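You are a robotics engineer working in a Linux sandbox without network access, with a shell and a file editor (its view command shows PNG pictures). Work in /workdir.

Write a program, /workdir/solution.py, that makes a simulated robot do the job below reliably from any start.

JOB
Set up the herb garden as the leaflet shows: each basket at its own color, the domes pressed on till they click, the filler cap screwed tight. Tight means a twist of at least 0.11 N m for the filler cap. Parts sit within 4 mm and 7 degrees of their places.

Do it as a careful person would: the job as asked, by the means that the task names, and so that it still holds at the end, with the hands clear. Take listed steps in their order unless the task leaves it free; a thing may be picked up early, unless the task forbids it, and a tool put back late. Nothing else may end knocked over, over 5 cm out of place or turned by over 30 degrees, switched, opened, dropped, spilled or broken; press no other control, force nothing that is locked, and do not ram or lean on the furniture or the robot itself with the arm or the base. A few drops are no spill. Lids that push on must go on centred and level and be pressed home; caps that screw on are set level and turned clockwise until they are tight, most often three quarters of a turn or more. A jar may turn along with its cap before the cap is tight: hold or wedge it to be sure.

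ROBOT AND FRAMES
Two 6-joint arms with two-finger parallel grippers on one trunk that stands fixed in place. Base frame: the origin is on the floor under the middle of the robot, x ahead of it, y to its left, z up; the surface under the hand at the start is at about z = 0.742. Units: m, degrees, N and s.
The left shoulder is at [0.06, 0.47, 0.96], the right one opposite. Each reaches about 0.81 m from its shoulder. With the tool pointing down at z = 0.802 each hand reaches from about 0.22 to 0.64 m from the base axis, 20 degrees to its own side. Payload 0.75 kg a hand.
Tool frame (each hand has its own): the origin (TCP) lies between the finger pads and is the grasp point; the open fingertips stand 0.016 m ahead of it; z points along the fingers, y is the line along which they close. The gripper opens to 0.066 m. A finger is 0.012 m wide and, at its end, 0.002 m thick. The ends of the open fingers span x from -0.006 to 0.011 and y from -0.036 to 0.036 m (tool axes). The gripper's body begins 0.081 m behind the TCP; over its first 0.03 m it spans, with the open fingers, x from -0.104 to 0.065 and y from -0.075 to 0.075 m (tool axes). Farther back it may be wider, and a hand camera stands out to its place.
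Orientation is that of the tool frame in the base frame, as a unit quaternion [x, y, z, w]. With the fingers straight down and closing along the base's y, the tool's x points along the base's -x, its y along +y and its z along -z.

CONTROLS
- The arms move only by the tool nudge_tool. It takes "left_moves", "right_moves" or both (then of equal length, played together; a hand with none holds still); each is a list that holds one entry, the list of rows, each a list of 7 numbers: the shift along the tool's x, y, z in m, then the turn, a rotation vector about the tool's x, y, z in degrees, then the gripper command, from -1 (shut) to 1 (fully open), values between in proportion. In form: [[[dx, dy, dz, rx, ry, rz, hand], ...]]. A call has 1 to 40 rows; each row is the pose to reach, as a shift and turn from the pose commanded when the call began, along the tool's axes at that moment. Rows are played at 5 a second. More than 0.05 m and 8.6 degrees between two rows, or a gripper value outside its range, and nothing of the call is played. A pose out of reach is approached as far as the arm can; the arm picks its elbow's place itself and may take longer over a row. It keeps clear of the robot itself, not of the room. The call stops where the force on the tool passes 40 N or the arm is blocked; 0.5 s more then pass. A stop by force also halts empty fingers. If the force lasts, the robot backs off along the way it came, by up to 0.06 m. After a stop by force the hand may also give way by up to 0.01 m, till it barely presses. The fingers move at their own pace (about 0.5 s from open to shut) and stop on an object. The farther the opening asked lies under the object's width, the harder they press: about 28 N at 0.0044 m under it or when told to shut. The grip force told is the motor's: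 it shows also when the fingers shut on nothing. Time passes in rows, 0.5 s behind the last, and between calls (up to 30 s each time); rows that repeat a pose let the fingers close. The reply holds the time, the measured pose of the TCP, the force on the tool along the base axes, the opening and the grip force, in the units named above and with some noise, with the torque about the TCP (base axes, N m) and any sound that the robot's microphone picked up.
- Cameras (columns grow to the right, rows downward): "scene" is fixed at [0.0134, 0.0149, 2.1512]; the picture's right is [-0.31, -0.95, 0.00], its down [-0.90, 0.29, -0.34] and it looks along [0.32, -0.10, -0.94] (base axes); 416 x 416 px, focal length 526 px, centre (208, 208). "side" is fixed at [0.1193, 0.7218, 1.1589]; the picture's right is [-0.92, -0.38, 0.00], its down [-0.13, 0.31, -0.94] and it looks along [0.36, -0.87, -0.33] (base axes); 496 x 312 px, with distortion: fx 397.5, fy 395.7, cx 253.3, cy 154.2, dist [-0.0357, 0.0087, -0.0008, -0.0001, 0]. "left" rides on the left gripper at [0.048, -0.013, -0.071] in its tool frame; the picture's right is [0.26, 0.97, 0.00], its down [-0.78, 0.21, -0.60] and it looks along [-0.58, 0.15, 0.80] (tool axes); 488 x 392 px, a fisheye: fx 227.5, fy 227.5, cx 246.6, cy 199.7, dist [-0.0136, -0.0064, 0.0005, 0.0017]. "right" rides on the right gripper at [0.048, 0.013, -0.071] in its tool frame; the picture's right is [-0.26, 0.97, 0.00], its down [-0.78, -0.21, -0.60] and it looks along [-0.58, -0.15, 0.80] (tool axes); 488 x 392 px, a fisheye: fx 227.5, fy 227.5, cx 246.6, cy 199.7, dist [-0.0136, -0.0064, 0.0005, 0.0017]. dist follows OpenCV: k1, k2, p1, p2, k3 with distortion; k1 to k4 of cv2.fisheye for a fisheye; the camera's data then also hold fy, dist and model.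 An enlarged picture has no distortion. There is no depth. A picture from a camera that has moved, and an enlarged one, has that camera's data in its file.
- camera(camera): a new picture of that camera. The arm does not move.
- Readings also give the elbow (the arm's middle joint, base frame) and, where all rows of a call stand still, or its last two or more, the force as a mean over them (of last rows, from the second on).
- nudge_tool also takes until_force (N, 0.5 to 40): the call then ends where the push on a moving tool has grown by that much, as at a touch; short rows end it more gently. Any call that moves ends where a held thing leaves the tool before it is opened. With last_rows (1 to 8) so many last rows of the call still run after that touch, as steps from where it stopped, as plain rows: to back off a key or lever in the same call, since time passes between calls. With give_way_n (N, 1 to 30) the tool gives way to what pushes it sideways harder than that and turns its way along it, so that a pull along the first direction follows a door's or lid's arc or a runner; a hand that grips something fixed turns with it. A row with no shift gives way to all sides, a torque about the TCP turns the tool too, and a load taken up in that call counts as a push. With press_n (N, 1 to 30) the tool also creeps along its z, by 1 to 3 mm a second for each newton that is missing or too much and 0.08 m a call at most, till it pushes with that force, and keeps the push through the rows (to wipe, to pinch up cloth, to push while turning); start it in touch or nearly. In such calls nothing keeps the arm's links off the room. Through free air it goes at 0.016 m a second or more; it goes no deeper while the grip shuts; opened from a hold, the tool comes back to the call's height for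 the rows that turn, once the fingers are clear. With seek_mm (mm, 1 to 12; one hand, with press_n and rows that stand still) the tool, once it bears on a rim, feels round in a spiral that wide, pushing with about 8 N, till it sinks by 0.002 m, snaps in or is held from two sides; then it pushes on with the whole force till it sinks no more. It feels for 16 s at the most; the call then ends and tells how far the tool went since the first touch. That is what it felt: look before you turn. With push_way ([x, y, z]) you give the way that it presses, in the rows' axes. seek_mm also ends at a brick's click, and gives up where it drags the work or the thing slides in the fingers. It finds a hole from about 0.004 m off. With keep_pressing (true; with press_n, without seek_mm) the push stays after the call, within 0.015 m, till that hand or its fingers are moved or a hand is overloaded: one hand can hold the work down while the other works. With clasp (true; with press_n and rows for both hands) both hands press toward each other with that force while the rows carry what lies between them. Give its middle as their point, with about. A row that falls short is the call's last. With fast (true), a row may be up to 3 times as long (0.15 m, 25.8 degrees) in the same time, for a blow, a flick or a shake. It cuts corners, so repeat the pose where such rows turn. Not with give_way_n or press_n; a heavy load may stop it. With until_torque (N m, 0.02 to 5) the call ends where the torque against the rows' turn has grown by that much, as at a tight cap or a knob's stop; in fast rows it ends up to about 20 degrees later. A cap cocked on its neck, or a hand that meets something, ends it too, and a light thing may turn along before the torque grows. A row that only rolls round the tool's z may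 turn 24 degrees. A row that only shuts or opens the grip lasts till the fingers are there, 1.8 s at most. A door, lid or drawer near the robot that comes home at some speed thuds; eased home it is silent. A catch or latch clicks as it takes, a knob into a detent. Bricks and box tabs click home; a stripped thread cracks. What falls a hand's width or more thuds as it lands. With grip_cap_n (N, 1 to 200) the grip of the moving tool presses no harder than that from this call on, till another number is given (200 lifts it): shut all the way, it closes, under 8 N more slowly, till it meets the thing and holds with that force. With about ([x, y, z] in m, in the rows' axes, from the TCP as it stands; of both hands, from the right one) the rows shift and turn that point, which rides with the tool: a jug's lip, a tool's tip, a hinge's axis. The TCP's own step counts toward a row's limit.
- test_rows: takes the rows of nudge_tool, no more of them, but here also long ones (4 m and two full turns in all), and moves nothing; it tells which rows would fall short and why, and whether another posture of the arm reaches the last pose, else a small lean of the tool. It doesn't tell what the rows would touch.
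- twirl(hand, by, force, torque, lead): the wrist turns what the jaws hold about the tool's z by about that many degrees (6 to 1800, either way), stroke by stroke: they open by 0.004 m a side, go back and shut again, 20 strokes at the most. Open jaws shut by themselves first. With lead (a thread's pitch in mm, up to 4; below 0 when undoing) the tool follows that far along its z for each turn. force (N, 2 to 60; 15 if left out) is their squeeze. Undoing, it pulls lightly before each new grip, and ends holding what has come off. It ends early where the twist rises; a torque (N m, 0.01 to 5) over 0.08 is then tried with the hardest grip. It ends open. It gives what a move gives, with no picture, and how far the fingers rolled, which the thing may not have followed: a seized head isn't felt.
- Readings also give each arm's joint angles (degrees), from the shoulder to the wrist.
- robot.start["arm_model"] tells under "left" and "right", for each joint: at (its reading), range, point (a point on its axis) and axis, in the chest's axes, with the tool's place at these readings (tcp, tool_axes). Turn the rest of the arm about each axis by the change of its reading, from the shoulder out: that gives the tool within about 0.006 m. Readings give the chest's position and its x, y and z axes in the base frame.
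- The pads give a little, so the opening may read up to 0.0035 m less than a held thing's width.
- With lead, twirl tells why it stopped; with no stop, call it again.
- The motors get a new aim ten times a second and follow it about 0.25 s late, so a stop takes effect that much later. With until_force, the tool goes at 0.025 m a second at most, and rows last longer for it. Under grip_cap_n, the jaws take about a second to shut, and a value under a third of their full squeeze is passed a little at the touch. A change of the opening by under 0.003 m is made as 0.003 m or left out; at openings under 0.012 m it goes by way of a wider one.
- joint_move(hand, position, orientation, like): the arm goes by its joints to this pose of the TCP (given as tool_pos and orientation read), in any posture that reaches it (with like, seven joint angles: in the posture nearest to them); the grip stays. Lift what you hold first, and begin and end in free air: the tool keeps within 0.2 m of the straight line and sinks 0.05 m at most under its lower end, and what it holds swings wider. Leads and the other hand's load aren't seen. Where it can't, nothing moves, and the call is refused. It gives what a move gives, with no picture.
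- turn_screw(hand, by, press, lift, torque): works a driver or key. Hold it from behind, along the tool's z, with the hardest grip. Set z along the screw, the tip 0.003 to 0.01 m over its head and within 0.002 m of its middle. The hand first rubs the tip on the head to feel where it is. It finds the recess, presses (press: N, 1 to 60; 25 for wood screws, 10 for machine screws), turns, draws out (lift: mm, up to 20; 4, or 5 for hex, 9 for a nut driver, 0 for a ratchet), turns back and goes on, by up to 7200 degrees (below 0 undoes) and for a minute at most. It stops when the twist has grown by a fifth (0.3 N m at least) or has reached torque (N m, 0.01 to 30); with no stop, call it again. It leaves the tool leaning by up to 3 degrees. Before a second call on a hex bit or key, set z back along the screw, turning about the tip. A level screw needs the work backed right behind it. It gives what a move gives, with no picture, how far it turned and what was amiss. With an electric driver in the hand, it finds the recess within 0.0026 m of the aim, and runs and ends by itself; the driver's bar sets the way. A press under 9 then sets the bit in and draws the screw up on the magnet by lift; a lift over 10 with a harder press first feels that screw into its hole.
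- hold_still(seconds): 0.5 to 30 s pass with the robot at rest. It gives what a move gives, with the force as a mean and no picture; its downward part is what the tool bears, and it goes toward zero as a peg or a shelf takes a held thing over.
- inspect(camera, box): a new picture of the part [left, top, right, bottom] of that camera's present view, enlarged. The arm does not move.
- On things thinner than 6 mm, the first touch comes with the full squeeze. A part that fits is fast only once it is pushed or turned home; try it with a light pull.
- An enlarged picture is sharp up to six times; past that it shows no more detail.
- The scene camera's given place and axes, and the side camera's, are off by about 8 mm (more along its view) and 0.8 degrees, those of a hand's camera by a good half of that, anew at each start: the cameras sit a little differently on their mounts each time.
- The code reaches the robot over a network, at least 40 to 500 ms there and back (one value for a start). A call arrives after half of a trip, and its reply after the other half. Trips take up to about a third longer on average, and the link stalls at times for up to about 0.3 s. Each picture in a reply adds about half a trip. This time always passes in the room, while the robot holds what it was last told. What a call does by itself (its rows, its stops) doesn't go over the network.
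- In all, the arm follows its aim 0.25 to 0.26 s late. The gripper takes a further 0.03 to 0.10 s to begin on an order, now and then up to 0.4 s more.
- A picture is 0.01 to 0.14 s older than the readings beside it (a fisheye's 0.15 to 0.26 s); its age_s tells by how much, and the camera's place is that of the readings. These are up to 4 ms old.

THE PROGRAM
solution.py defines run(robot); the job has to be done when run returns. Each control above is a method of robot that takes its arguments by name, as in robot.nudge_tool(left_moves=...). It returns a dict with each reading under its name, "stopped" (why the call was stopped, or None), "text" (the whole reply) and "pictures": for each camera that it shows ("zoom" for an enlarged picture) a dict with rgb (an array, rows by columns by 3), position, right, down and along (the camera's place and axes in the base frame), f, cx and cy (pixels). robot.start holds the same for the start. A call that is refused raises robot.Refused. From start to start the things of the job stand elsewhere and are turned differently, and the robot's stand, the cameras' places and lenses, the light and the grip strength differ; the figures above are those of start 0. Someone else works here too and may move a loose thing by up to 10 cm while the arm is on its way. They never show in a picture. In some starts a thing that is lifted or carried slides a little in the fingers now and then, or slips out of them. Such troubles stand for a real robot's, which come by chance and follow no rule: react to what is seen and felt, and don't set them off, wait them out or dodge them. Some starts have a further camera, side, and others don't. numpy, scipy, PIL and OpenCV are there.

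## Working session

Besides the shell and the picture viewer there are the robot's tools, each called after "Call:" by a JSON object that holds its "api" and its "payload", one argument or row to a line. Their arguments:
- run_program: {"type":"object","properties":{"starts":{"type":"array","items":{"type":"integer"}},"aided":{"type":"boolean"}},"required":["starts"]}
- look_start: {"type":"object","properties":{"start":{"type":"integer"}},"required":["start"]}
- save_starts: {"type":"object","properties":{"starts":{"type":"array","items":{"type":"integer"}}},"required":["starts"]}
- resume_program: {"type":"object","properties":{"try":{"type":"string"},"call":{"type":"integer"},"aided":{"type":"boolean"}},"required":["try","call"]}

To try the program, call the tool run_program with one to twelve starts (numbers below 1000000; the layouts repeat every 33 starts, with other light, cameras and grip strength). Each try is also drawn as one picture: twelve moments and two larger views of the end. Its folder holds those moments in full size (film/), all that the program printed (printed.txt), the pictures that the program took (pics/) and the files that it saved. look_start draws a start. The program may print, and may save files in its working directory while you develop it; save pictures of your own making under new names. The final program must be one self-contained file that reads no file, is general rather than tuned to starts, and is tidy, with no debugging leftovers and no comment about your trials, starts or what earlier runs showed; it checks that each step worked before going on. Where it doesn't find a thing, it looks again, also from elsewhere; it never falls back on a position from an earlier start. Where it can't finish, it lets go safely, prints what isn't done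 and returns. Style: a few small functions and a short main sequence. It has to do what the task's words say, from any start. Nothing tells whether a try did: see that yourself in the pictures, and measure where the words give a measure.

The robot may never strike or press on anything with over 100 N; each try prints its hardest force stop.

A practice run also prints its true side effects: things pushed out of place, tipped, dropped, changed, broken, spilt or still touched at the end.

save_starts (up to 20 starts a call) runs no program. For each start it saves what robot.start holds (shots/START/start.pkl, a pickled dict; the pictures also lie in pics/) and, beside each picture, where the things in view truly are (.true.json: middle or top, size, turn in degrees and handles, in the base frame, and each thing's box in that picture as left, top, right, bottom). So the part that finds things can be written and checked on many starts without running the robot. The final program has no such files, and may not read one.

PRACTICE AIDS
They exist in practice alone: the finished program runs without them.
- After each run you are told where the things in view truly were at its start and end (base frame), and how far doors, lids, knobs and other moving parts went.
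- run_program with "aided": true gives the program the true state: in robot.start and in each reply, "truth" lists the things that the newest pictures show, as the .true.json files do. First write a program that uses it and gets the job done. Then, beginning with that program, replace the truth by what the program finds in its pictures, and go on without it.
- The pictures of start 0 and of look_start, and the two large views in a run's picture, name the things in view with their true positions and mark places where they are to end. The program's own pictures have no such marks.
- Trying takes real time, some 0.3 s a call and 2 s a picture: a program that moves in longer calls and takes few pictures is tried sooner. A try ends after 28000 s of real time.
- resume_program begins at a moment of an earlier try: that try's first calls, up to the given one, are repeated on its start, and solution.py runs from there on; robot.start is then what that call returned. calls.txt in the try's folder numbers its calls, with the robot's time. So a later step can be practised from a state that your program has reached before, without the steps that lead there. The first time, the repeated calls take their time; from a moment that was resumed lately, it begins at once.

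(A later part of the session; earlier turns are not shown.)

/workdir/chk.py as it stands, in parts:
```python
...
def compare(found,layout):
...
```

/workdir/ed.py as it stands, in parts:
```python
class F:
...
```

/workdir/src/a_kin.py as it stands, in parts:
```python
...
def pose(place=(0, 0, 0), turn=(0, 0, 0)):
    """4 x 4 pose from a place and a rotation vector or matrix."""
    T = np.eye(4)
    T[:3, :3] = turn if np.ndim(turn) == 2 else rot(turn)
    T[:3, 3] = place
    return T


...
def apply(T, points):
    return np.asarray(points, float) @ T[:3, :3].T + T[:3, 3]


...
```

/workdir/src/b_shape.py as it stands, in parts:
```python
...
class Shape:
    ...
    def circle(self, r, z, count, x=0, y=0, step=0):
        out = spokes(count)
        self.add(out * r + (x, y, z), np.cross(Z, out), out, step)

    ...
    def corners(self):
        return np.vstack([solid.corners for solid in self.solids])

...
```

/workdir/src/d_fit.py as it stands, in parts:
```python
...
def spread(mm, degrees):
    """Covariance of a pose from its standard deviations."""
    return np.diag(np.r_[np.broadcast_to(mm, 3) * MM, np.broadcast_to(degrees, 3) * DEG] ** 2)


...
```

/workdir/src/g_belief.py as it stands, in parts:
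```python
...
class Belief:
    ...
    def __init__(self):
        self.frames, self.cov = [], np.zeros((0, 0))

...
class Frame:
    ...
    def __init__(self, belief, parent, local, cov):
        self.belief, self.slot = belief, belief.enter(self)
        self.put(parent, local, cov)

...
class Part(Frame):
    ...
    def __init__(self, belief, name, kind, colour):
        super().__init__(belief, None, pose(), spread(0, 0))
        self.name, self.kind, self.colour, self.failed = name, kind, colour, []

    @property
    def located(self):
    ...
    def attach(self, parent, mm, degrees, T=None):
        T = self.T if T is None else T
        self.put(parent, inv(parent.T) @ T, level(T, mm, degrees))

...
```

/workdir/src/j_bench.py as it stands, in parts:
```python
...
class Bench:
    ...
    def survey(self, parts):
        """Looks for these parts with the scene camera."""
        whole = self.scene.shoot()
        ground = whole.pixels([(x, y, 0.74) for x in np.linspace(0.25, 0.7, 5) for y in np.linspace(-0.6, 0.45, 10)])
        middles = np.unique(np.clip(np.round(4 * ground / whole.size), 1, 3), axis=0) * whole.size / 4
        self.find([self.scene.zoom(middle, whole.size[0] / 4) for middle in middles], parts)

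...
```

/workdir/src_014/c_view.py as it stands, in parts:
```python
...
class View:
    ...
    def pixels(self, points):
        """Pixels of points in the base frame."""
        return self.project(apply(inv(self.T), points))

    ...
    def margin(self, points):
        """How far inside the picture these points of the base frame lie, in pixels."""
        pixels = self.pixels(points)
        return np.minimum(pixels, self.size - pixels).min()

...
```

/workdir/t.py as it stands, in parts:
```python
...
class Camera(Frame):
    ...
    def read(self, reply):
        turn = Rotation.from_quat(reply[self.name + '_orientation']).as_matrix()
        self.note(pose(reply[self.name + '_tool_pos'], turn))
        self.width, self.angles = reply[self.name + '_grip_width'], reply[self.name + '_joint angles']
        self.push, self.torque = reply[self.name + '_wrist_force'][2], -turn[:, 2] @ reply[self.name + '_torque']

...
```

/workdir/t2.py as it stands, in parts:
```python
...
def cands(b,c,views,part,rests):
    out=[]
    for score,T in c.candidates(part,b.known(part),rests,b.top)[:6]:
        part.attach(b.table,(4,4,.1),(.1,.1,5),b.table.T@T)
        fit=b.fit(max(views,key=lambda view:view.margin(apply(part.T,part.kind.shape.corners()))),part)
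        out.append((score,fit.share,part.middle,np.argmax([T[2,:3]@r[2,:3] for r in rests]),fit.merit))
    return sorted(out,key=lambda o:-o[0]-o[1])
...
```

```bash
cd /workdir && cat src/n_finish.py src/y_main.py src/dev.py build.sh t2.py mock.py mock_patch.py
```

```text
# ---------------------------------------------------------------- screwing and pressing

PITCH, TIGHT = 3 * MM, 0.17


def best_stroke(bench, cap):
    """The arm and the holds on the cap, in clockwise order, of the longest easy stroke."""
    tools, costs = options(bench, cap, cap.T, 0.02)
    best = (0, None, None)
    for a, g, first in np.ndindex(costs.shape):
        order = (first - np.arange(16)) % len(ROUND)
        smooth = np.abs(np.diff(bench.arms[a].aim(tools[g, order]), axis=0)).max(1) < 35 * DEG
        count = np.cumprod((costs[a, g, order] < costs.min() + 5) & np.r_[True, smooth]).sum()
        if count > 1:
            merit = (count - 1) / (3 + costs[a, g, order[:count]].mean())
            best = max(best, (merit, bench.arms[a], inv(cap.T) @ tools[g, order[:count]]), key=lambda entry: entry[0])
    if not best[0]:
        raise Trouble('no arm can turn it')
    return best[1:]


def turn_cap(arm, cap, holds):
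    """One stroke; tells whether the cap's twist has ended it."""
    arm.grip(0, cap.kind.squeeze)
    try:
        arm.follow(arm.aim(np.array([raised(cap.T @ hold, -k * PITCH / len(ROUND)) for k, hold in enumerate(holds)]))[1:],
                   0.7, push=0, until_torque=TIGHT)
        return False
    except Trouble as trouble:
        return 'torque' in str(trouble)
    finally:
        arm.grip(arm.width + SPARE)


def screw(bench, cap):
    """Turns the cap, stroke by stroke, till it is down on the deck and has twice withstood the twist."""
    arm, holds = best_stroke(bench, cap)
    reach_for(bench, arm, cap, holds[0], cap.kind.grips[0].width)
    stops = 0
    for _ in range(5 * len(ROUND) // (len(holds) - 1) + 3):
        stops = stops + 1 if turn_cap(arm, cap, holds) else 0
        back = np.argmax([(cap.T @ hold * arm.tool.T).sum() for hold in holds])
        arm.follow(arm.aim(cap.T @ holds[back::-1]), 1, push=0)
        bench.tank.slide(1.5, 0.7)
        cap.loosen(spread((0.3, 0.3, 1), 0.5))
        if cap not in look(bench, arm, *garden(bench)):
            raise Trouble('it does not show on the neck')
        if stops >= 2 and cap.local[2, 3] < (DECK_TOP + 3) * MM:
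            arm.rise(0.04)
            return True
        arm.line(cap.T @ holds[0], push=0)
    arm.rise(0.04)
    return False


def press(bench, dome):
    """Presses on the dome's top with the shut fingers, harder and harder till it clicks."""
    tools, costs = options(bench, dome, dome.T, 0.02, [Grip((0, 0, 33), 0, 0, tilt, 0) for tilt in range(-30, 51, 10)])
    a, g, k = cheapest(costs)
    arm, hold = bench.arms[a], inv(dome.T) @ tools[g, k]
    tips = apply(hold, gripper_dots(0))
    hold[:3, 3] += 32 * MM * Z - tips[tips[:, 2] < tips[:, 2].min() + 0.5 * MM].mean(0)
    call_up(bench, arm)
    travel(bench, arm, arm.above(dome.T @ hold, 0.02))
    if dome not in look(bench, arm, *garden(bench)):
        raise Trouble('it does not show on the basket')
    arm.opening, clicks = 3 * MM, arm.clicks
    arm.line(raised(dome.T @ hold, 5 * MM))
    for push in (2, 8, 14, 20, 26, 32):
        arm.line(dome.T @ hold if push == 2 else arm.tool.T, push)
        if arm.clicks > clicks:
            break
    arm.rise(0.02)
    arm.opening = OPEN
    arm.rise(0.02)
    dome.loosen(spread((0.5, 0.5, 2), 2))
    look(bench, arm, *garden(bench))
    return arm.clicks > clicks


# ---------------------------------------------------------------- the job

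def left_to_right(parts):
    return sorted(parts, key=lambda part: -part.T[1, 3])


def steps(bench):
    """Each part with its seat and the way that it is fastened, in the leaflet's order."""
    yield bench.pump, Seat(bench.tank, (*CRADLE, FLOOR)), None
    yield bench.deck, Seat(bench.tank, (0, 0, RIM - LIP)), None
    yield bench.cap, Seat(bench.deck, (*NECK, NECK_TOP - 3)), screw
    for colour, hole in zip(HERBS, HOLES):
        yield bench.baskets[colour], Seat(bench.deck, (*hole, DECK_TOP - FLANGE)), None
    baskets = left_to_right(bench.baskets.values())
    for sponge, basket in zip(left_to_right(bench.sponges), baskets):
        yield sponge, Seat(basket, (0, 0, 3), above=5), None
    for dome, basket in zip(left_to_right(bench.domes), baskets):
        yield dome, Seat(basket, (0, 0, 39), above=2), press
    yield bench.post, Seat(bench.tank, (*SOCKET, SOCKET_FLOOR + 80)), None
    yield bench.lamp, Seat(bench.post, (0, -LAMP_SOCKET[1], 80 - LAMP.depth / MM)), None


def run(robot):
    bench = Bench(robot)
    look_around(bench)
    for part, seat, fasten in steps(bench):
        try:
            if place(bench, part, seat) and fasten:
                print(part.name, 'fastened', fasten(bench, part))
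        except Trouble as trouble:
            print(f'{part.name}: {trouble}')
            for arm in bench.arms:
                if arm.tool.T[2, 3] < 1.03:
                    arm.load = None
                    arm.grip(arm.width + SPARE)
                    arm.rise(0.05)
    call_up(bench, None)


import pickle as _pickle, time as _time
np.set_printoptions(precision=2, suppress=True, linewidth=220)
_LOG = open('dev.txt', 'w', buffering=1); _NOW = {'t': 0, 'n': 0, 'p': 0}
def log(*a): print('%4d %4.0f p%d' % (_NOW['n'], _NOW['t'], _NOW['p']), *a, file=_LOG)
class Recorder:
    """dev only: logs every call and reply"""
    def __init__(self, robot):
        self._r = robot; self.start = robot.start; self.Refused = robot.Refused
        self._f = open('log.pkl', 'wb')
        _pickle.dump(('start', {}, robot.start), self._f)
    def __getattr__(self, name):
        def call(**kw):
            r = getattr(self._r, name)(**kw)
            _NOW['n'] += 1; _NOW['t'] = r.get('t', _NOW['t']); _NOW['p'] += bool(r.get('pictures')); _NOW['r'] = r
            if r.get('truth'): _NOW['truth'] = r['truth']
            _pickle.dump((name, kw, r), self._f); self._f.flush()
            if not r.get('pictures'):
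                for l in r['text'].split('\n'):
                    if l and not l.startswith(('t:', 'left_', 'right_', 'chest', 'left joints', 'right joints')): log('   TEXT', l)
            return r
        return call
_U6 = np.array([MM] * 3 + [DEG] * 3); _FITS = open('fits.pkl', 'wb')
def _wrap(owner, name, after):
    f = owner[name] if isinstance(owner, dict) else getattr(owner, name)
    def g(*a, **k):
        r = f(*a, **k); after(r, *a, **k); return r
    owner.__setitem__(name, g) if isinstance(owner, dict) else setattr(owner, name, g)
_accept = Bench.accept
def _acc(bench, r, *a):
    name = getattr(r.frame, 'name', '-')
    if r.count:
        log('   fit', r.view.camera.name, name, '%.2f' % r.share, r.count, 'm %.2f' % r.merit, (twist(inv(r.frame.T) @ r.view.T @ r.T) / _U6).round(1))
        _pickle.dump((r.view.number, name, r.share, r.pixels, r.found), _FITS); _FITS.flush()
    return _accept(bench, r, *a)
Bench.accept = _acc
_wrap(View, '__init__', lambda r, v, *a: setattr(v, 'number', _NOW['p']))
_wrap(Arm, 'line', lambda r, arm, T, *a, **k: log('   line', arm.name, 'miss', (arm.tool.T - T)[:3, 3] / MM, rotvec(arm.tool.T @ inv(T)) / DEG, 'F', _NOW['r'][arm.name + '_wrist_force'], 'w %.1f' % (arm.width / MM), a, k))
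_wrap(globals(), 'travel', lambda r, b, arm, T: log('   travel', arm.name, T[:3, 3], 'miss', (arm.tool.T - T)[:3, 3] / MM, 'q', (arm.joints.read / DEG).round()))
_wrap(globals(), 'plan', lambda r, b, part, goal: log('PLAN', part.name, part.T[:2, 3], r[0].name, 'tilt %.0f' % (np.arctan2(-(part.T @ r[2])[2, 0], -(part.T @ r[2])[2, 2]) / DEG), 'width', r[1].width, 'stop', None if r[3] is None else r[3][:2, 3]))
_wrap(globals(), 'lower', lambda r, b, arm, seat, h, *a: log(' LOWER %.0f' % (h / MM), 'beside %.1f above %.1f tilt %.1f' % (r[0] / MM, r[1] / MM, r[2] / DEG), (twist(inv(seat.T) @ arm.load.T) / _U6).round(1)))
_wrap(globals(), 'place', lambda r, b, part, seat: log('PLACED', part.name, r, (twist(inv(seat.T) @ part.T) / _U6).round(1)))
_wrap(Arm, 'grip', lambda r, arm, *a: log('   grip', a, 'w %.1f' % (arm.width / MM), _NOW['r'][arm.name + '_grasp_force']))
def _state(r, b, *a):
    for arm in b.arms: log('ARM', arm.name, arm.joints.zero / DEG, np.sqrt(np.diag(b.belief.cov)[arm.joints.slot]) / DEG, twist(inv(arm.foot) @ arm.shoulder.T) / _U6)
    log('table', twist(b.table.T) / _U6, 'missing', [p.name for p in b.parts if not p.parent])
    _pickle.dump([(p.name, p.T if p.parent else None) for p in b.parts], open('found.pkl', 'wb'))
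_wrap(globals(), 'look_around', _state)
import copy as _copy
_STATES = open('states.pkl', 'wb')
def _save(b):
    F = b.belief.frames; plain = lambda o: {k: _copy.deepcopy(v) for k, v in vars(o).items() if isinstance(v, (np.ndarray, float, int))}
    _pickle.dump((_NOW['n'], dict(frames=[(F.index(f.parent) if f.parent else None, plain(f)) for f in F], cov=b.belief.cov,
                 arms=[plain(a) for a in b.arms], top=np.packbits(b.top))), _STATES); _STATES.flush()
def _load(robot, folder, call):
    start = robot.start; robot.start = _pickle.load(open(folder + '/log.pkl', 'rb'))[2]
    b = Bench(robot); F = b.belief.frames; f = open(folder + '/states.pkl', 'rb'); n = -1
    while n != call: n, s = _pickle.load(f)
    for fr, (p, d) in zip(F, s['frames']): vars(fr).update(d); fr.parent = None if p is None else F[p]
    for a, d in zip(b.arms, s['arms']): vars(a).update({k: v for k, v in d.items() if k == 'command' or np.shape(v) == np.shape(getattr(a, k, None))})
    b.belief.cov = s['cov']; b.top = np.unpackbits(s['top']).reshape(b.top.shape)
    return b
_place0 = place
def place(bench, *a):
    _save(bench); return _place0(bench, *a)
_run = run
def run(robot):
    t = _time.process_time()
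    try: _run(Recorder(robot))
    finally: log('END cpu %.0f' % (_time.process_time() - t))
#!/bin/sh
cd /workdir; if [ "$1" = dev ]; then cat src/[a-y]_*.py src/dev.py $2 > solution.py; else cat src/[a-y]_*.py > solution.py; fi; python3 -m py_compile solution.py; wc -l solution.py
from surv import *
def cands(b,c,views,part,rests):
    out=[]
    for score,T in c.candidates(part,b.known(part),rests,b.top)[:6]:
        part.attach(b.table,(4,4,.1),(.1,.1,5),b.table.T@T)
        fit=b.fit(max(views,key=lambda view:view.margin(apply(part.T,part.kind.shape.corners()))),part)
        out.append((score,fit.share,part.middle,np.argmax([T[2,:3]@r[2,:3] for r in rests]),fit.merit))
    return sorted(out,key=lambda o:-o[0]-o[1])
if __name__=='__main__':
  S={}
  for run,st in ((14,0),(14,1),(14,2),(14,4),(14,5),(9,3),(9,11)):
    b,c,v=survey(run,st)
    print(st,[p.name for p in b.parts if not p.parent],end=' ')
    for p in b.known():
        T0=p.T; m=p.middle; o=cands(b,c,v,p,p.kind.rests); p.attach(b.table,1,1,T0); k=p.name.split()[-1]
        near=lambda x:np.linalg.norm(x[2]-m)<.05
        t=[x for x in o if near(x) and x[3]==0]; w=[x for x in o if near(x) and x[3]]; f=[x for x in o if not near(x)]
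        if t: S.setdefault(k,[]).append((t[0][0],t[0][1],sum(t[0][:2]),sum(w[0][:2])-sum(t[0][:2]) if w else -1,sum(f[0][:2]) if f else 0))
  print()
  for k,r in S.items(): r=np.array(r); print('%-8s'%k,'min score,share,sum',r.min(0)[:3],'med',np.median(r,0)[:3],'wrong rest',np.sort(r[:,3])[-3:],'false',np.sort(r[:,4])[-3:])
"""kinematic mock: ideal arms, faked perception"""
import os; os.environ["OPENBLAS_NUM_THREADS"]="1"; os.environ["OMP_NUM_THREADS"]="1"
import glob, sys, pickle, lay, time, traceback
for _f in sorted(glob.glob('/workdir/src/[a-y]_*.py')): exec(compile(open(_f).read(),_f,'exec'))
np.set_printoptions(precision=2,suppress=True,linewidth=220)
def truth_poses(things):
    out={}
    for t in things:
        n=t['name']; key={'herb garden tank':'tank','garden pump':'pump','herb garden deck':'deck','peat sponge':'sponge','lamp post':'post','grow lamp':'lamp','filler cap':'filler cap'}.get(n,n.replace(' pod',''))
        T=pose((*t['centre'][:2],t['foot_top_z'][0]),Z*t['yaw']*DEG)
        if key=='tank': T=T@pose((0,-.0125,0))
        if key=='post': T=T@POST.rests[0]
        out.setdefault(key,[]).append(T)
    return out
class Mock:
    class Refused(Exception): pass
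    def __init__(self,i):
        self.start=pickle.load(open(f'/workdir/shots/{i}/start.pkl','rb')); s=self.start; self.t=0; self.n=0; self.p=0
        self.cmd={a:pose(s[a+'_tool_pos'],Rotation.from_quat(s[a+'_orientation']).as_matrix()) for a in ('left','right')}
        self.mount={a:inv(self.cmd[a])@View(s['pictures'][a],None).given for a in self.cmd}
        self.foot={a:pose((.06,y,.96)) for a,y in (('left',.47),('right',-.47))}
        self.q={a:joints_for(inv(self.foot[a])@self.cmd[a]) for a in self.cmd}; self.w={a:.066 for a in self.cmd}; self.stop_w={a:0 for a in self.cmd}
    def T(self,a): return self.foot[a]@chain(self.q[a])[6]
    def go(self,a,T):
        c=joints_for(inv(self.foot[a])@T); assert np.isfinite(c).all(),'command out of reach'
        g=weight(chain(c)); mid=c-LAG[:,0]-LAG[:,1]*g; band=LAG[:,2]+LAG[:,3]*abs(g)
        self.q[a]=np.clip(self.q[a],mid-band,mid+band); self.cmd[a]=T
    def reply(self):
        r={'stopped':None,'text':'','t':self.t}; self.n+=1
        for a in self.cmd:
            T=self.T(a); r.update({a+'_tool_pos':T[:3,3].round(4).tolist(),a+'_orientation':Rotation.from_matrix(T[:3,:3]).as_quat().round(3).tolist(),a+'_grip_width':max(self.w[a],self.stop_w[a]),a+'_wrist_force':[0,0,0],a+'_torque':[0,0,0]})
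        return r
    def nudge_tool(self,**k):
        for a in self.cmd:
            if a+'_moves' in k:
                S=self.cmd[a]; last=pose(); assert len(k[a+'_moves'][0])<=40
                for row in k[a+'_moves'][0]:
                    D=pose(row[:3],np.radians(row[3:6])); d=twist(inv(last)@D); last=D
                    if np.linalg.norm(d[:3])>.05 or np.linalg.norm(d[3:])>8.6*DEG or abs(row[6])>1: raise self.Refused(str(d))
                    self.go(a,S@D); self.w[a]=.033*(row[6]+1); self.t+=.2
        self.t+=.8; return self.reply()
    def joint_move(self,hand,position,orientation): self.go(hand,pose(position,Rotation.from_quat(orientation).as_matrix())); return self.reply()
    def camera(self,camera):
        p=dict(self.start['pictures'][camera]); self.p+=1; self.t+=.4
        if camera in self.cmd:
            C=self.T(camera)@self.mount[camera]; p.update(position=C[:3,3],right=C[:3,0],down=C[:3,1],along=C[:3,2])
        return {'pictures':{camera:p},'text':''}
    def inspect(self,camera,box): return {'pictures':{'zoom':self.camera(camera)['pictures'][camera]},'text':''}
if __name__=='__main__':
    exec(open('/workdir/mock_patch.py').read())
    for i in map(int,sys.argv[1:]):
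        R=Mock(i); TR=truth_poses(lay.things(i)); t0=time.time(); LAYOUT=i
        try: run(R)
        except Exception: traceback.print_exc(limit=-3)
        print('layout',i,'t %.0f calls %d pics %d cpu %.0f'%(R.t,R.n,R.p,time.time()-t0))
Bench.orient=lambda s,v: True
Bench.observe=lambda s,v,p: True
def _survey(b,parts):
    rng=np.random.default_rng(LAYOUT); b.table.local=pose(TR['tank'][0][2,3]*Z); b.top[50:350,60:720]=1
    t=TR['tank'][0]; TR['leaflet']=[pose(t[:3,3]+(.19,0,0),-Z*np.pi/2)]
    for p in parts:
        if p.name=='dome':
            while True:
                T=pose((rng.uniform(.25,.62),rng.uniform(0,.45),t[2,3]))
                if has_room(b,p,T) and all(has_room(b,p,T@pose(d)) for d in .02*np.array([X,-X,Y,-Y])): break
        elif TR.get(p.name): T=TR[p.name].pop()
        else: T=pose((.3,-.65,t[2,3]))
        p.attach(b.table,1,1,T)
Bench.survey=_survey
_plan=plan
def plan(b,p,g):
    t=time.time(); r=_plan(b,p,g); R.stop_w[r[0].name]=r[1].width; T=p.T@r[2]
    print('%s %s%.0f%s'%(p.name[:4],r[0].name[0].upper(),np.arctan2(-T[2,0],-T[2,2])/DEG,'' if r[3] is None else ' STOP%s'%r[3][:2,3]),end='|'); return r
def recover(b,p,s): p.attach(s.holder,1,1,s.T); [setattr(a,'load',None) for a in b.arms]
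_bs=best_stroke
def best_stroke(b,c):
    r=_bs(b,c); T=c.T@r[1][0]; print('STROKE %s%.0f x%d'%(r[0].name[0].upper(),np.arctan2(-T[2,0],-T[2,2])/DEG,15*len(r[1])-15),end='|'); return r
_tc=turn_cap
def turn_cap(a,c,h): _tc(a,c,h); c.local[2,3]=max(c.local[2,3]-(len(h)-1)*MM/8,.0107); return c.local[2,3]<.0108
_travel=travel
def travel(b,arm,goal):
    try: _travel(b,arm,goal)
    except Trouble as t:
        if os.environ.get('DBG'):
            print('\nNOWAY',arm.name,arm.tool.T[:3,3],arm.joints.read/DEG,goal[:3,3],arm.aim(goal)/DEG,'load',arm.load and arm.load.name, 'room',way_room(b,arm,[arm.joints.read,arm.aim(goal)])/MM)
            for h in (0,.03,.06,.1,.15,.2,.3): print(h,arm.aim(arm.above(goal,h))/DEG,arm.aim(arm.above(arm.tool.T,h))/DEG)
        raise
```

```bash
cd /workdir && cat ed.py surv.py replay.py && python3 - <<'E'
from ed import F
F('src/g_belief.py') if False else None
E
python3 - <<'E'
import re
p='/workdir/src/g_belief.py'; s=open(p).read()
s=s.replace("""        super().__init__(belief, None, pose(), spread(0, 0))
        self.name, self.kind, self.colour, self.failed = name, kind, colour, []
""","""        self.name, self.kind, self.colour, self.failed = name, kind, colour, []
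        super().__init__(belief, None, pose(), spread(0, 0))
""")
open(p,'w').write(s)
E
time python3 t2.py
```

```text
class F:
    def __init__(s,name): s.p='/workdir/src/'+name+'.py'; s.s=open(s.p).read()
    def r(s,a,b):
        assert s.s.count(a)==1,(s.p,s.s.count(a),a); s.s=s.s.replace(a,b); open(s.p,'w').write(s.s); return s
    def between(s,a,b,new):
        i=s.s.index(a); j=s.s.index(b,i) if b else len(s.s); s.s=s.s[:i]+new+s.s[j:]; open(s.p,'w').write(s.s); return s
"""surv.py run start : replays the survey, draws the colour map"""
import sys,os
from chk import *
import mock,logs
def survey(run,start,draw=False):
    L=logs.load(run,start)
    class Replay:
        def __init__(s): s.start=L[0][2]; s.i=0
        def __getattr__(s,name):
            def call(**kw):
                for j in range(s.i+1,len(L)):
                    if L[j][0]==name and L[j][1].get('camera')==kw.get('camera'): s.i=j; return L[j][2]
                raise EOFError
            return call
    b=Bench(Replay()); charts=[]; init=TableMap.__init__
    def g(s,views,t): init(s,views,t); charts.append((s,views))
    TableMap.__init__=g; b.survey(b.parts); TableMap.__init__=init
    c,views=charts[-1]
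    if draw:
        flat=CORNER+CELL*np.indices(CELLS).transpose(1,2,0); P=apply(b.table.T,np.dstack([flat,0*flat[...,0]])); rgb=np.zeros(P.shape,np.uint8)
        for v in views: px=v.pixels(P); s=v.shows(px,1); rgb[s]=v.sample(px)[s]
        pal=dict(table=(0,90,0),shade=(0,50,0),white=(255,255,255),grey=(150,150,150),clear=(120,255,255),dark=(60,60,90),brown=(140,70,20),green=(0,255,0),yellow=(255,255,0),blue=(0,0,255),purple=(160,0,255),orange=(255,130,0))
        m=np.zeros_like(rgb)
        for k,v in pal.items(): m[c.colours[k]&c.seen]=v
        for p in b.known():
            cv2.drawContours(rgb,cv2.findContours(np.uint8(c.shadow(p.kind.shape,inv(b.table.T)@p.T)),cv2.RETR_EXTERNAL,cv2.CHAIN_APPROX_SIMPLE)[0],-1,(255,0,0),1)
        cv2.imwrite('/workdir/v/a.png',np.vstack([rgb[:420][::-1,::-1],m[:420][::-1,::-1]])[...,::-1])
    return b,c,views
if __name__=='__main__':
    for s in sys.argv[2:]:
        b,c,v=survey(sys.argv[1],s,True); print(s,compare([(p.name,p.T if p.parent else None) for p in b.parts],int(s)%33))
"""replay.py run start : runs the present sources on a recorded log (replies in order, by method)"""
import sys,os
from chk import *
import logs
class Replay:
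    Refused=Exception
    def __init__(self,L): self.start=L[0][2]; self.L=L; self.i=0
    def __getattr__(self,name):
        def call(**kw):
            for j in range(self.i+1,len(self.L)):
                if self.L[j][0]==name: self.i=j; return self.L[j][2]
            raise EOFError
        return call
os.makedirs('/workdir/rp',exist_ok=True); os.chdir('/workdir/rp')
import mock; G=vars(mock); exec(compile(open('/workdir/src/dev.py').read(),'dev','exec'),G)
L=logs.load(sys.argv[1],sys.argv[2])
if len(sys.argv)>3: exec(sys.argv[3],G)
try: G['run'](Replay(L))
except EOFError: print('log ended')
os.chdir('/workdir')
if os.path.exists('rp/found.pkl'): print(compare(pickle.load(open('rp/found.pkl','rb')),int(sys.argv[2])%33)); os.remove('rp/found.pkl')
0 [] 1 [] 2 ['dome'] 4 [] 5 [] 3 [] 11 [] 
leaflet  min score,share,sum [0.43 0.96 1.39] med [0.56 0.96 1.53] wrong rest [-1. -1. -1.] false [1.16 1.33 1.34]
tank     min score,share,sum [0.57 0.8  1.42] med [0.73 0.89 1.64] wrong rest [-1. -1. -1.] false [0. 0. 0.]
deck     min score,share,sum [0.47 0.78 1.27] med [0.51 0.92 1.45] wrong rest [-1. -1. -1.] false [0. 0. 0.]
lamp     min score,share,sum [0.67 0.69 1.42] med [0.71 0.77 1.47] wrong rest [-1. -1. -1.] false [1.   1.15 1.19]
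post     min score,share,sum [0.45 0.9  1.37] med [0.59 0.94 1.58] wrong rest [-0.19 -0.18 -0.13] false [1.16 1.18 1.21]
basket   min score,share,sum [0.69 0.58 1.35] med [0.88 0.91 1.77] wrong rest [-0.48 -0.48 -0.42] false [0.93 1.   1.15]
cap      min score,share,sum [0.91 0.96 1.88] med [0.93 0.99 1.91] wrong rest [-0.47 -0.46 -0.46] false [0. 0. 0.]
pump     min score,share,sum [0.52 0.91 1.49] med [0.69 0.95 1.62] wrong rest [-0.25 -0.21 -0.19] false [0. 0. 0.]
sponge   min score,share,sum [0.58 0.36 1.13] med [0.7  0.98 1.67] wrong rest [-0.52 -0.21  0.17] false [1.45 1.45 1.45]
dome     min score,share,sum [0.39 0.52 1.28] med [0.83 0.86 1.68] wrong rest [-0.18 -0.18  0.02] false [0. 0. 0.]
real	1m8.481s
user	1m6.310s
sys	0m2.385s
```

```bash
cd /workdir && cat > t.py <<'E'
from t2 import *
for run,st in ((14,0),(14,1),(14,2),(14,4),(14,5),(9,3),(9,11)):
    b,c,v=survey(run,st,st==2)
    print(st,compare([(p.name,p.T if p.parent else None) for p in b.parts],st))
    for p in b.sponges:
        T0=p.T; m=p.middle; o=cands(b,c,v,p,p.kind.rests); p.attach(b.table,1,1,T0)
        f=[x for x in o if np.linalg.norm(x[2]-m)>.05]
        if f and sum(f[0][:2])>1.2: print('   ',m,[(round(x[0],2),round(x[1],2),x[2],x[3]) for x in o[:3]])
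E
time python3 t.py; cat chk.py lay.py
```

```text
0 tank -3,-5 z-5|deck -5,-2|lamp -2,-8|post -4,-8|gree -5,-6|yell -5,-4|blue -4,-6|purp -5,-6|oran -5,-4|fill -3,-7|pump -5,-6|spon -4,-4|spon -4,-9|spon -5,-5|spon -3,-7|spon -2,-6 domes 5
1 tank -3,-14 z-9|deck -6,-14|lamp -1,-12|post -1,-16|gree -2,-16|yell -4,-14|blue -2,-16|purp -4,-16|oran -4,-15|fill -2,-15|pump -0,-13|spon -3,-15|spon -2,-13|spon -0,-17|spon -1,-14|spon -4,-12 domes 5
    [ 0.31 -0.02  0.77] [(np.float32(0.78), np.float64(0.98), array([ 0.31, -0.02,  0.77]), np.int64(0)), (np.float32(0.49), np.float64(0.85), array([0.35, 0.62, 0.75]), np.int64(1)), (np.float32(0.45), np.float64(0.87), array([0.35, 0.62, 0.75]), np.int64(1))]
    [ 0.59 -0.03  0.77] [(np.float32(0.79), np.float64(0.93), array([ 0.59, -0.03,  0.77]), np.int64(0)), (np.float32(0.49), np.float64(0.85), array([0.35, 0.62, 0.75]), np.int64(1)), (np.float32(0.45), np.float64(0.87), array([0.35, 0.62, 0.75]), np.int64(1))]
    [ 0.37 -0.45  0.77] [(np.float32(0.7), np.float64(1.0), array([ 0.37, -0.44,  0.77]), np.int64(0)), (np.float32(0.49), np.float64(0.85), array([0.35, 0.62, 0.75]), np.int64(1)), (np.float32(0.45), np.float64(0.87), array([0.35, 0.62, 0.75]), np.int64(1))]
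    [ 0.5  -0.21  0.77] [(np.float32(0.66), np.float64(1.0), array([ 0.49, -0.2 ,  0.77]), np.int64(0)), (np.float32(0.49), np.float64(0.85), array([0.35, 0.62, 0.75]), np.int64(1)), (np.float32(0.45), np.float64(0.87), array([0.35, 0.62, 0.75]), np.int64(1))]
    [0.52 0.21 0.77] [(np.float32(0.69), np.float64(0.98), array([0.51, 0.21, 0.77]), np.int64(0)), (np.float32(0.49), np.float64(0.85), array([0.35, 0.62, 0.75]), np.int64(1)), (np.float32(0.45), np.float64(0.87), array([0.35, 0.62, 0.75]), np.int64(1))]
2 tank -14,-0 z4|deck -13,3|lamp -18,-1|post -18,0|gree -17,1|yell -14,1|blue -17,0|purp -17,0|oran -16,0|fill -18,0|pump -16,-1|spon -16,-0|spon -15,-1|spon -17,1|spon -16,-0|spon -17,-1|dome:MISSING domes 4
4 tank 8,-6 z-4|deck 7,-3|lamp 6,-8|post 3,-6|gree 4,-7|yell 5,-5|blue 3,-6|purp 4,-5|oran 5,-4|fill 3,-7|pump 2,-6|spon 5,-4|spon 8,-7|spon 7,-9|spon 3,-6|spon 5,-6 domes 5
    [ 0.31 -0.12  0.77] [(np.float32(0.83), np.float64(1.0), array([ 0.31, -0.11,  0.77]), np.int64(0)), (np.float32(0.56), np.float64(0.89), array([0.45, 0.54, 0.75]), np.int64(1)), (np.float32(0.51), np.float64(0.9), array([0.45, 0.54, 0.75]), np.int64(1))]
    [ 0.65 -0.11  0.77] [(np.float32(0.79), np.float64(1.0), array([ 0.65, -0.1 ,  0.77]), np.int64(0)), (np.float32(0.56), np.float64(0.89), array([0.45, 0.54, 0.75]), np.int64(1)), (np.float32(0.51), np.float64(0.9), array([0.45, 0.54, 0.75]), np.int64(1))]
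    [ 0.65 -0.26  0.77] [(np.float32(0.77), np.float64(1.0), array([ 0.65, -0.26,  0.77]), np.int64(0)), (np.float32(0.56), np.float64(0.89), array([0.45, 0.54, 0.75]), np.int64(1)), (np.float32(0.51), np.float64(0.9), array([0.45, 0.54, 0.75]), np.int64(1))]
    [ 0.36 -0.32  0.77] [(np.float32(0.76), np.float64(1.0), array([ 0.36, -0.31,  0.77]), np.int64(0)), (np.float32(0.56), np.float64(0.89), array([0.45, 0.54, 0.75]), np.int64(1)), (np.float32(0.51), np.float64(0.9), array([0.45, 0.54, 0.75]), np.int64(1))]
    [ 0.36 -0.16  0.77] [(np.float32(0.73), np.float64(1.0), array([ 0.36, -0.15,  0.77]), np.int64(0)), (np.float32(0.56), np.float64(0.89), array([0.45, 0.54, 0.75]), np.int64(1)), (np.float32(0.51), np.float64(0.9), array([0.45, 0.54, 0.75]), np.int64(1))]
5 tank 2,-6 z-8|deck 3,-2|lamp 0,-11|post -3,-9|gree -2,-6|yell 0,-4|blue -3,-7|purp -1,-6|oran -1,-4|fill -0,-9|pump -1,-8|spon 0,-5|spon 4,-5|spon -2,-6|spon -0,-8|spon -2,-6 domes 5
3 tank 4,-20 z-3|deck 4,-23|lamp 7,-20|post 7,-22|gree 5,-21|yell 5,-22|blue 7,-22|purp 5,-21|oran 5,-21|fill 6,-21|pump 5,-20|spon 4,-18|spon 5,-21|spon 6,-22|spon 7,-22|spon 5,-21 domes 5
11 tank 1,11 z-5|deck -3,13|lamp 2,8|post -1,9|gree -1,8|yell -1,11|blue -1,9|purp -1,10|oran -2,10|fill 0,9|pump -1,10|spon -1,10|spon -1,9|spon 1,9|spon -1,11|spon 1,10 domes 5
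    [ 0.44 -0.09  0.77] [(np.float32(0.65), np.float64(1.0), array([ 0.44, -0.08,  0.77]), np.int64(0)), (np.float32(0.63), np.float64(0.65), array([0.35, 0.7 , 0.75]), np.int64(1)), (np.float32(0.52), np.float64(0.73), array([0.2 , 0.19, 0.75]), np.int64(1))]
    [ 0.33 -0.18  0.77] [(np.float32(0.67), np.float64(1.0), array([ 0.32, -0.18,  0.77]), np.int64(0)), (np.float32(0.67), np.float64(1.0), array([ 0.33, -0.18,  0.77]), np.int64(0)), (np.float32(0.63), np.float64(0.65), array([0.35, 0.7 , 0.75]), np.int64(1))]
    [ 0.53 -0.06  0.77] [(np.float32(0.63), np.float64(1.0), array([ 0.52, -0.06,  0.77]), np.int64(0)), (np.float32(0.63), np.float64(0.65), array([0.35, 0.7 , 0.75]), np.int64(1)), (np.float32(0.52), np.float64(0.73), array([0.2 , 0.19, 0.75]), np.int64(1))]
    [0.38 0.08 0.77] [(np.float32(0.63), np.float64(1.0), array([0.37, 0.08, 0.77]), np.int64(0)), (np.float32(0.63), np.float64(0.65), array([0.35, 0.7 , 0.75]), np.int64(1)), (np.float32(0.52), np.float64(0.73), array([0.2 , 0.19, 0.75]), np.int64(1))]
    [ 0.58 -0.07  0.77] [(np.float32(0.58), np.float64(0.99), array([ 0.58, -0.07,  0.77]), np.int64(0)), (np.float32(0.63), np.float64(0.65), array([0.35, 0.7 , 0.75]), np.int64(1)), (np.float32(0.52), np.float64(0.73), array([0.2 , 0.19, 0.75]), np.int64(1))]
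"""found.pkl against the truth: chk.py run"""
from mock import *
def compare(found,layout):
    TR=truth_poses(lay.things(layout)); o=[]
    for n,T in found:
        if T is None: o.append(n[:6]+':MISSING'); continue
        if n not in TR: continue
        U=min(TR[n],key=lambda U:np.linalg.norm((U-T)[:2,3])); d=(T-U)[:3,3]/MM
        K={'tank':TANK,'deck':DECK,'pump':PUMP,'post':POST,'lamp':LAMP}.get(n)
        a=min(np.linalg.norm(rotvec(inv(U)@T@A)) for A in K.alike)/DEG if K else 0
        o.append('%s %.0f,%.0f%s'%(n[:4],d[0],d[1],' %.0fd'%a if a>1.5 else '')+(' z%.0f'%d[2] if n=='tank' else ''))
    return '|'.join(o)+' domes %d'%sum(n=='dome' and T is not None for n,T in found)
if __name__=='__main__':
  for d in sorted(glob.glob('/workdir/runs/%03d_*'%int(sys.argv[1]))):
    s=int(d.split('start')[1])
    if os.path.exists(d+'/found.pkl'): print(s,compare(pickle.load(open(d+'/found.pkl','rb')),s%33))
import json, glob, pickle, numpy as np
def things(i):
    out=[]
    for f in glob.glob(f'shots/{i}/pics/*.true.json'):
        for t in json.load(open(f))['things']:
            if not any(o['name']==t['name'] and o['centre']==t['centre'] for o in out): out.append(t)
    return out
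if __name__=='__main__':
  for i in range(33):
    T=things(i)
    g=lambda n:[t for t in T if n in t['name']]
    s=pickle.load(open(f'shots/{i}/start.pkl','rb'))
    f=lambda t:'(%.2f %5.2f %4d)'%(t['centre'][0],t['centre'][1],t['yaw'])
    print('%2d'%i,len(T),'side' in s['pictures'],g('tank')[0]['foot_top_z'][0],'tank',f(g('tank')[0]),'deck',f(g('deck')[0]),'pump',f(g('pump')[0]),'post',f(g('post')[0]),g('post')[0]['foot_top_z'][1]-g('post')[0]['foot_top_z'][0]>0.019,'lamp',f(g('grow')[0]),'cap',f(g('cap')[0]))
  print(set(t['name']+str(t['size'])+str(t['tilt']) for i in range(33) for t in things(i)))
real	0m40.806s
user	0m39.213s
sys	0m1.637s
```

View /workdir/v/a.png

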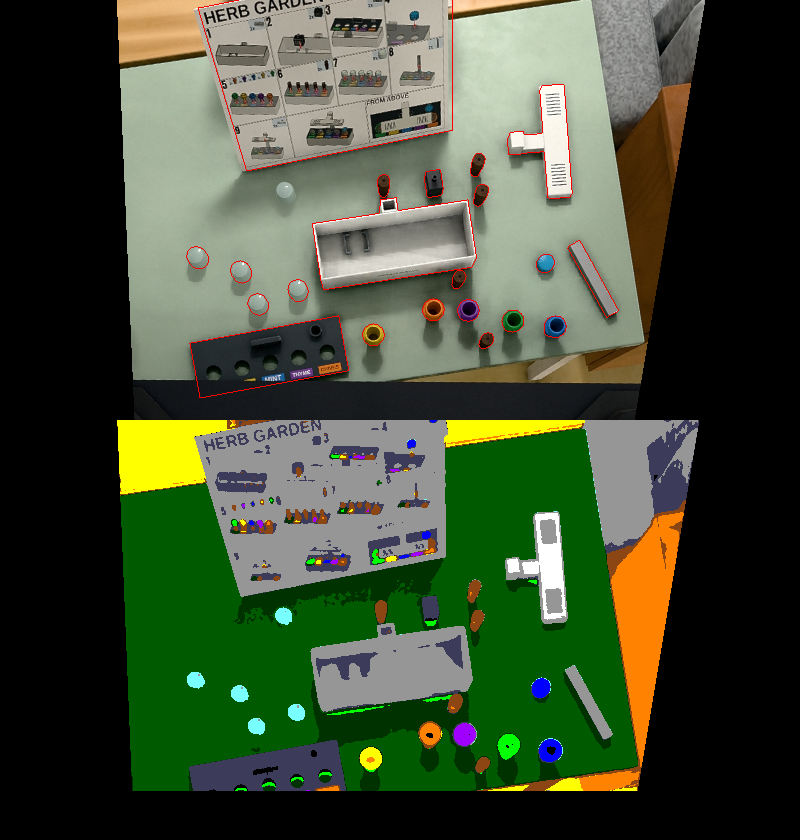

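```bash
cd /workdir && cat > t.py <<'E'
from t2 import *
b,c,v=survey(14,2)
p=[p for p in b.parts if not p.parent][0]
print(cands(b,c,v,p,p.kind.rests[:1]))
view=max(v,key=lambda view:view.margin(apply(p.T,p.kind.shape.corners())))
fit=b.fit(view,p); print(fit.count,fit.share,view.size,view.f)
m=fit.pixels.mean(0).astype(int); im=cv2.resize(view.rgb[m[1]-30:m[1]+30,m[0]-30:m[0]+30].astype(np.uint8),None,fx=10,fy=10,interpolation=cv2.INTER_CUBIC)
im2=im.copy()
for px,f in zip(fit.pixels,fit.found): cv2.circle(im2,tuple(np.int32((px-m+30.5)*10)),2,(int(255*(1-f)),int(255*f),0),-1)
cv2.imwrite('v/a.png',np.hstack([im,im2])[...,::-1])
E
python3 t.py
```

```text
[(np.float32(0.2745), np.float64(0.732925812044057), array([0.54, 0.18, 0.75]), np.int64(0), np.float64(0.5727521486133488))]
63 0.732925812044057 [416 416] [1143. 1143.]
```

View /workdir/v/a.png

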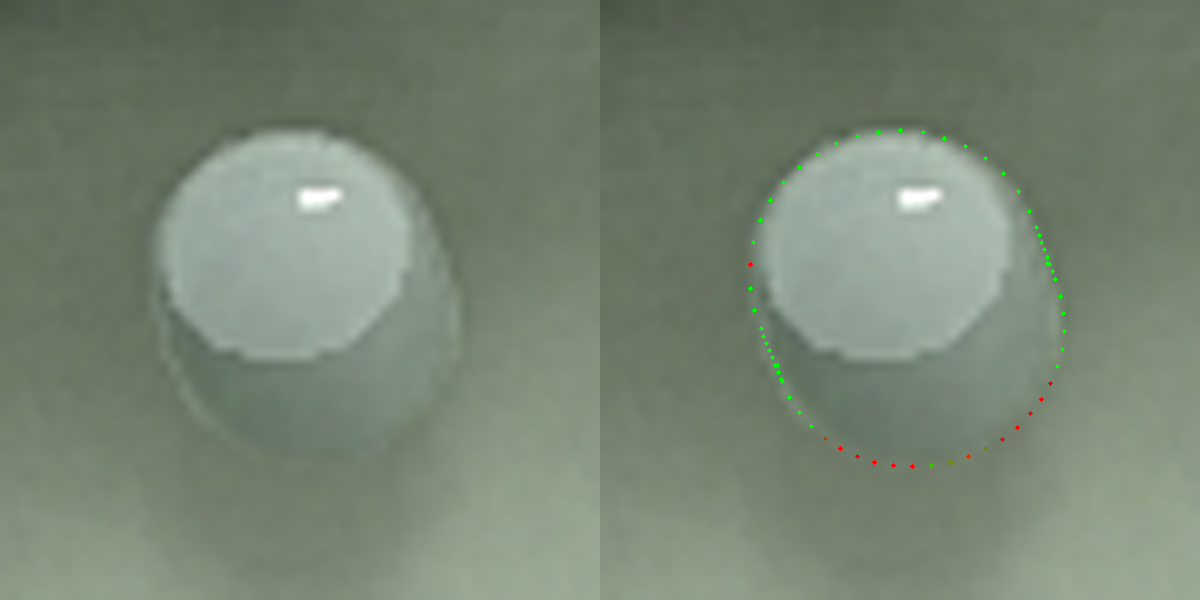

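```bash
cd /workdir && cat x1.py; ls runs | tail -5; grep -v " fit " runs/016*/dev.txt | cut -c1-150 | tail -60
```

```text
def _run(robot):
    b = _load(robot, '/workdir/runs/014_start1', 670); L, R = b.arms
    domes = left_to_right(b.domes)
    for arm, other, dome in ((L, R, domes[0]), (R, L, domes[3])):
        call_up(b, None)
        target = apply(dome.T, [0, 0, .02]); eye = target + (-0.17, -0.13 * arm.side, 0.09)
        h = np.arctan2(*(target - eye)[1::-1]); Rm = pose(turn=Z * h) @ pose(turn=Y * 130 * DEG)
        try: travel(b, other, pose(eye - Rm[:3, :3] @ other.camera.local[:3, 3] + 0.06 * Z) @ Rm)
        except Trouble as t: log(t)
        v = other.shoot()
        for p in garden(b): b.observe(v, p)
        peek = lambda: log('PEEK', other.camera.zoom(v.pixels(target), 41).number)
        tools, costs = options(b, dome, dome.T, 0.02, [Grip((0, 0, 33), 0, 0, tilt, 0) for tilt in range(-30, 51, 10)])
        g, k = cheapest(costs[b.arms.index(arm)]); hold = inv(dome.T) @ tools[g, k]
        tips = apply(hold, gripper_dots(0))
        hold[:3, 3] += 32 * MM * Z - tips[tips[:, 2] < tips[:, 2].min() + 0.5 * MM].mean(0)
        travel(b, arm, arm.above(dome.T @ hold, 0.02)); look(b, arm, *garden(b))
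        arm.opening, clicks = 3 * MM, arm.clicks
        arm.line(raised(dome.T @ hold, 5 * MM))
        for push in (2, 14, 26, 32, 36):
            try: arm.line(dome.T @ hold if push == 2 else arm.tool.T, push)
            except Trouble as t: log(t); break
            if push in (2, 26): peek()
            if arm.clicks > clicks: break
        if arm.clicks == clicks:
            arm.line(dome.T @ hold, 2)
            r = robot.nudge_tool(press_n=30, push_way=(-arm.tool.T[2, :3]).tolist(), **{arm.name + '_moves': [[[0, 0, 0, 0, 0, 0, -0.9]] * 15]}); arm.read(r)
            log('PRESS_N', r[arm.name + '_wrist_force'], (arm.tool.T - dome.T @ hold)[:3, 3] / MM)
        peek(); arm.rise(0.04); arm.reset()
014_start2
014_start4
014_start5
015_start1
016_start1
   1 1162 p0    travel right [ 0.21 -0.58  1.08] miss [ 7.08 -3.8  -6.54] q [-35. -31. 116.  -3.  96.  -2.]
   2 1168 p0    travel right [0.34 0.03 0.99] miss [-5.17 -0.84  4.65] q [ 71.  20.  90. -52.  34.  64.]
   4 1174 p1    travel left [0.44 0.12 0.89] miss [3.33 2.81 1.27] q [-43.  37.  66.   2.  77.  -4.]
   6 1176 p2    line left miss [ 0.31 -0.48  0.94] [-0.01 -0.08 -0.19] F [9.7, -8.8, -1.2] w 2.2 () {}
   7 1178 p2    line left miss [-0.3   0.22 -0.35] [ 0.07  0.14 -0.19] F [1.9, -0.8, 4.5] w 2.2 (2,) {}
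   8 1178 p3 PEEK 3
   9 1180 p3    line left miss [-0.2  0.2 -0.4] [0.15 0.07 0.  ] F [2.3, -1.0, 9.9] w 2.2 (14,) {}
  10 1182 p3    TEXT heard: snap
  10 1182 p3    line left miss [-2.    1.41 -1.3 ] [0.25 0.03 0.01] F [7.0, -5.0, 21.5] w 2.2 (26,) {}
  11 1182 p4 PEEK 4
  12 1182 p5 PEEK 5
  13 1184 p5    line left miss [-1.15  0.63 -2.18] [0.04 0.11 0.01] F [0.8, -0.3, -4.4] w 2.2 () {'push': 0}
  15 1190 p5    travel left [0.21 0.58 1.08] miss [-1.06 -0.16 -3.28] q [ 37. -33. 117.  -0.  96.   6.]
  16 1196 p5    travel right [ 0.21 -0.58  1.08] miss [ 4.59 -5.31 -4.35] q [-36. -31. 116.  -2.  96.  -3.]
  17 1202 p5    travel left [0.35 0.04 0.99] miss [-3.56  0.14 -1.28] q [-64.  10. 106.  51.  26. -64.]
  19 1209 p6    travel right [ 0.44 -0.04  0.89] miss [-7.04  1.33  5.48] q [ 50.  41.  60.  -1.  69. -27.]
  21 1212 p7    line right miss [ 1.14 -0.34  3.41] [-0.28 -0.29 -0.05] F [7.1, 9.3, -1.6] w 2.8 () {}
  22 1213 p7    line right miss [ 0.46 -1.08 -0.59] [ 0.07 -0.05 -0.02] F [0.7, 1.6, 3.5] w 2.8 (2,) {}
  23 1213 p8 PEEK 8
  24 1215 p8    line right miss [-0.95 -0.86 -0.61] [-0.3   0.2   0.11] F [4.0, 4.6, 9.8] w 2.8 (14,) {}
  25 1217 p8    TEXT heard: snap
  25 1217 p8    line right miss [-0.45 -1.05 -1.3 ] [-0.36  0.27  0.19] F [3.0, 3.2, 20.1] w 2.8 (26,) {}
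  26 1217 p9 PEEK 9
  27 1217 p10 PEEK 10
  28 1220 p10    line right miss [ 2.5  -0.59  2.5 ] [-0.03 -0.15  0.26] F [0.9, 1.1, -4.2] w 2.8 () {'push': 0}
  29 1221 p10 END cpu 4
```

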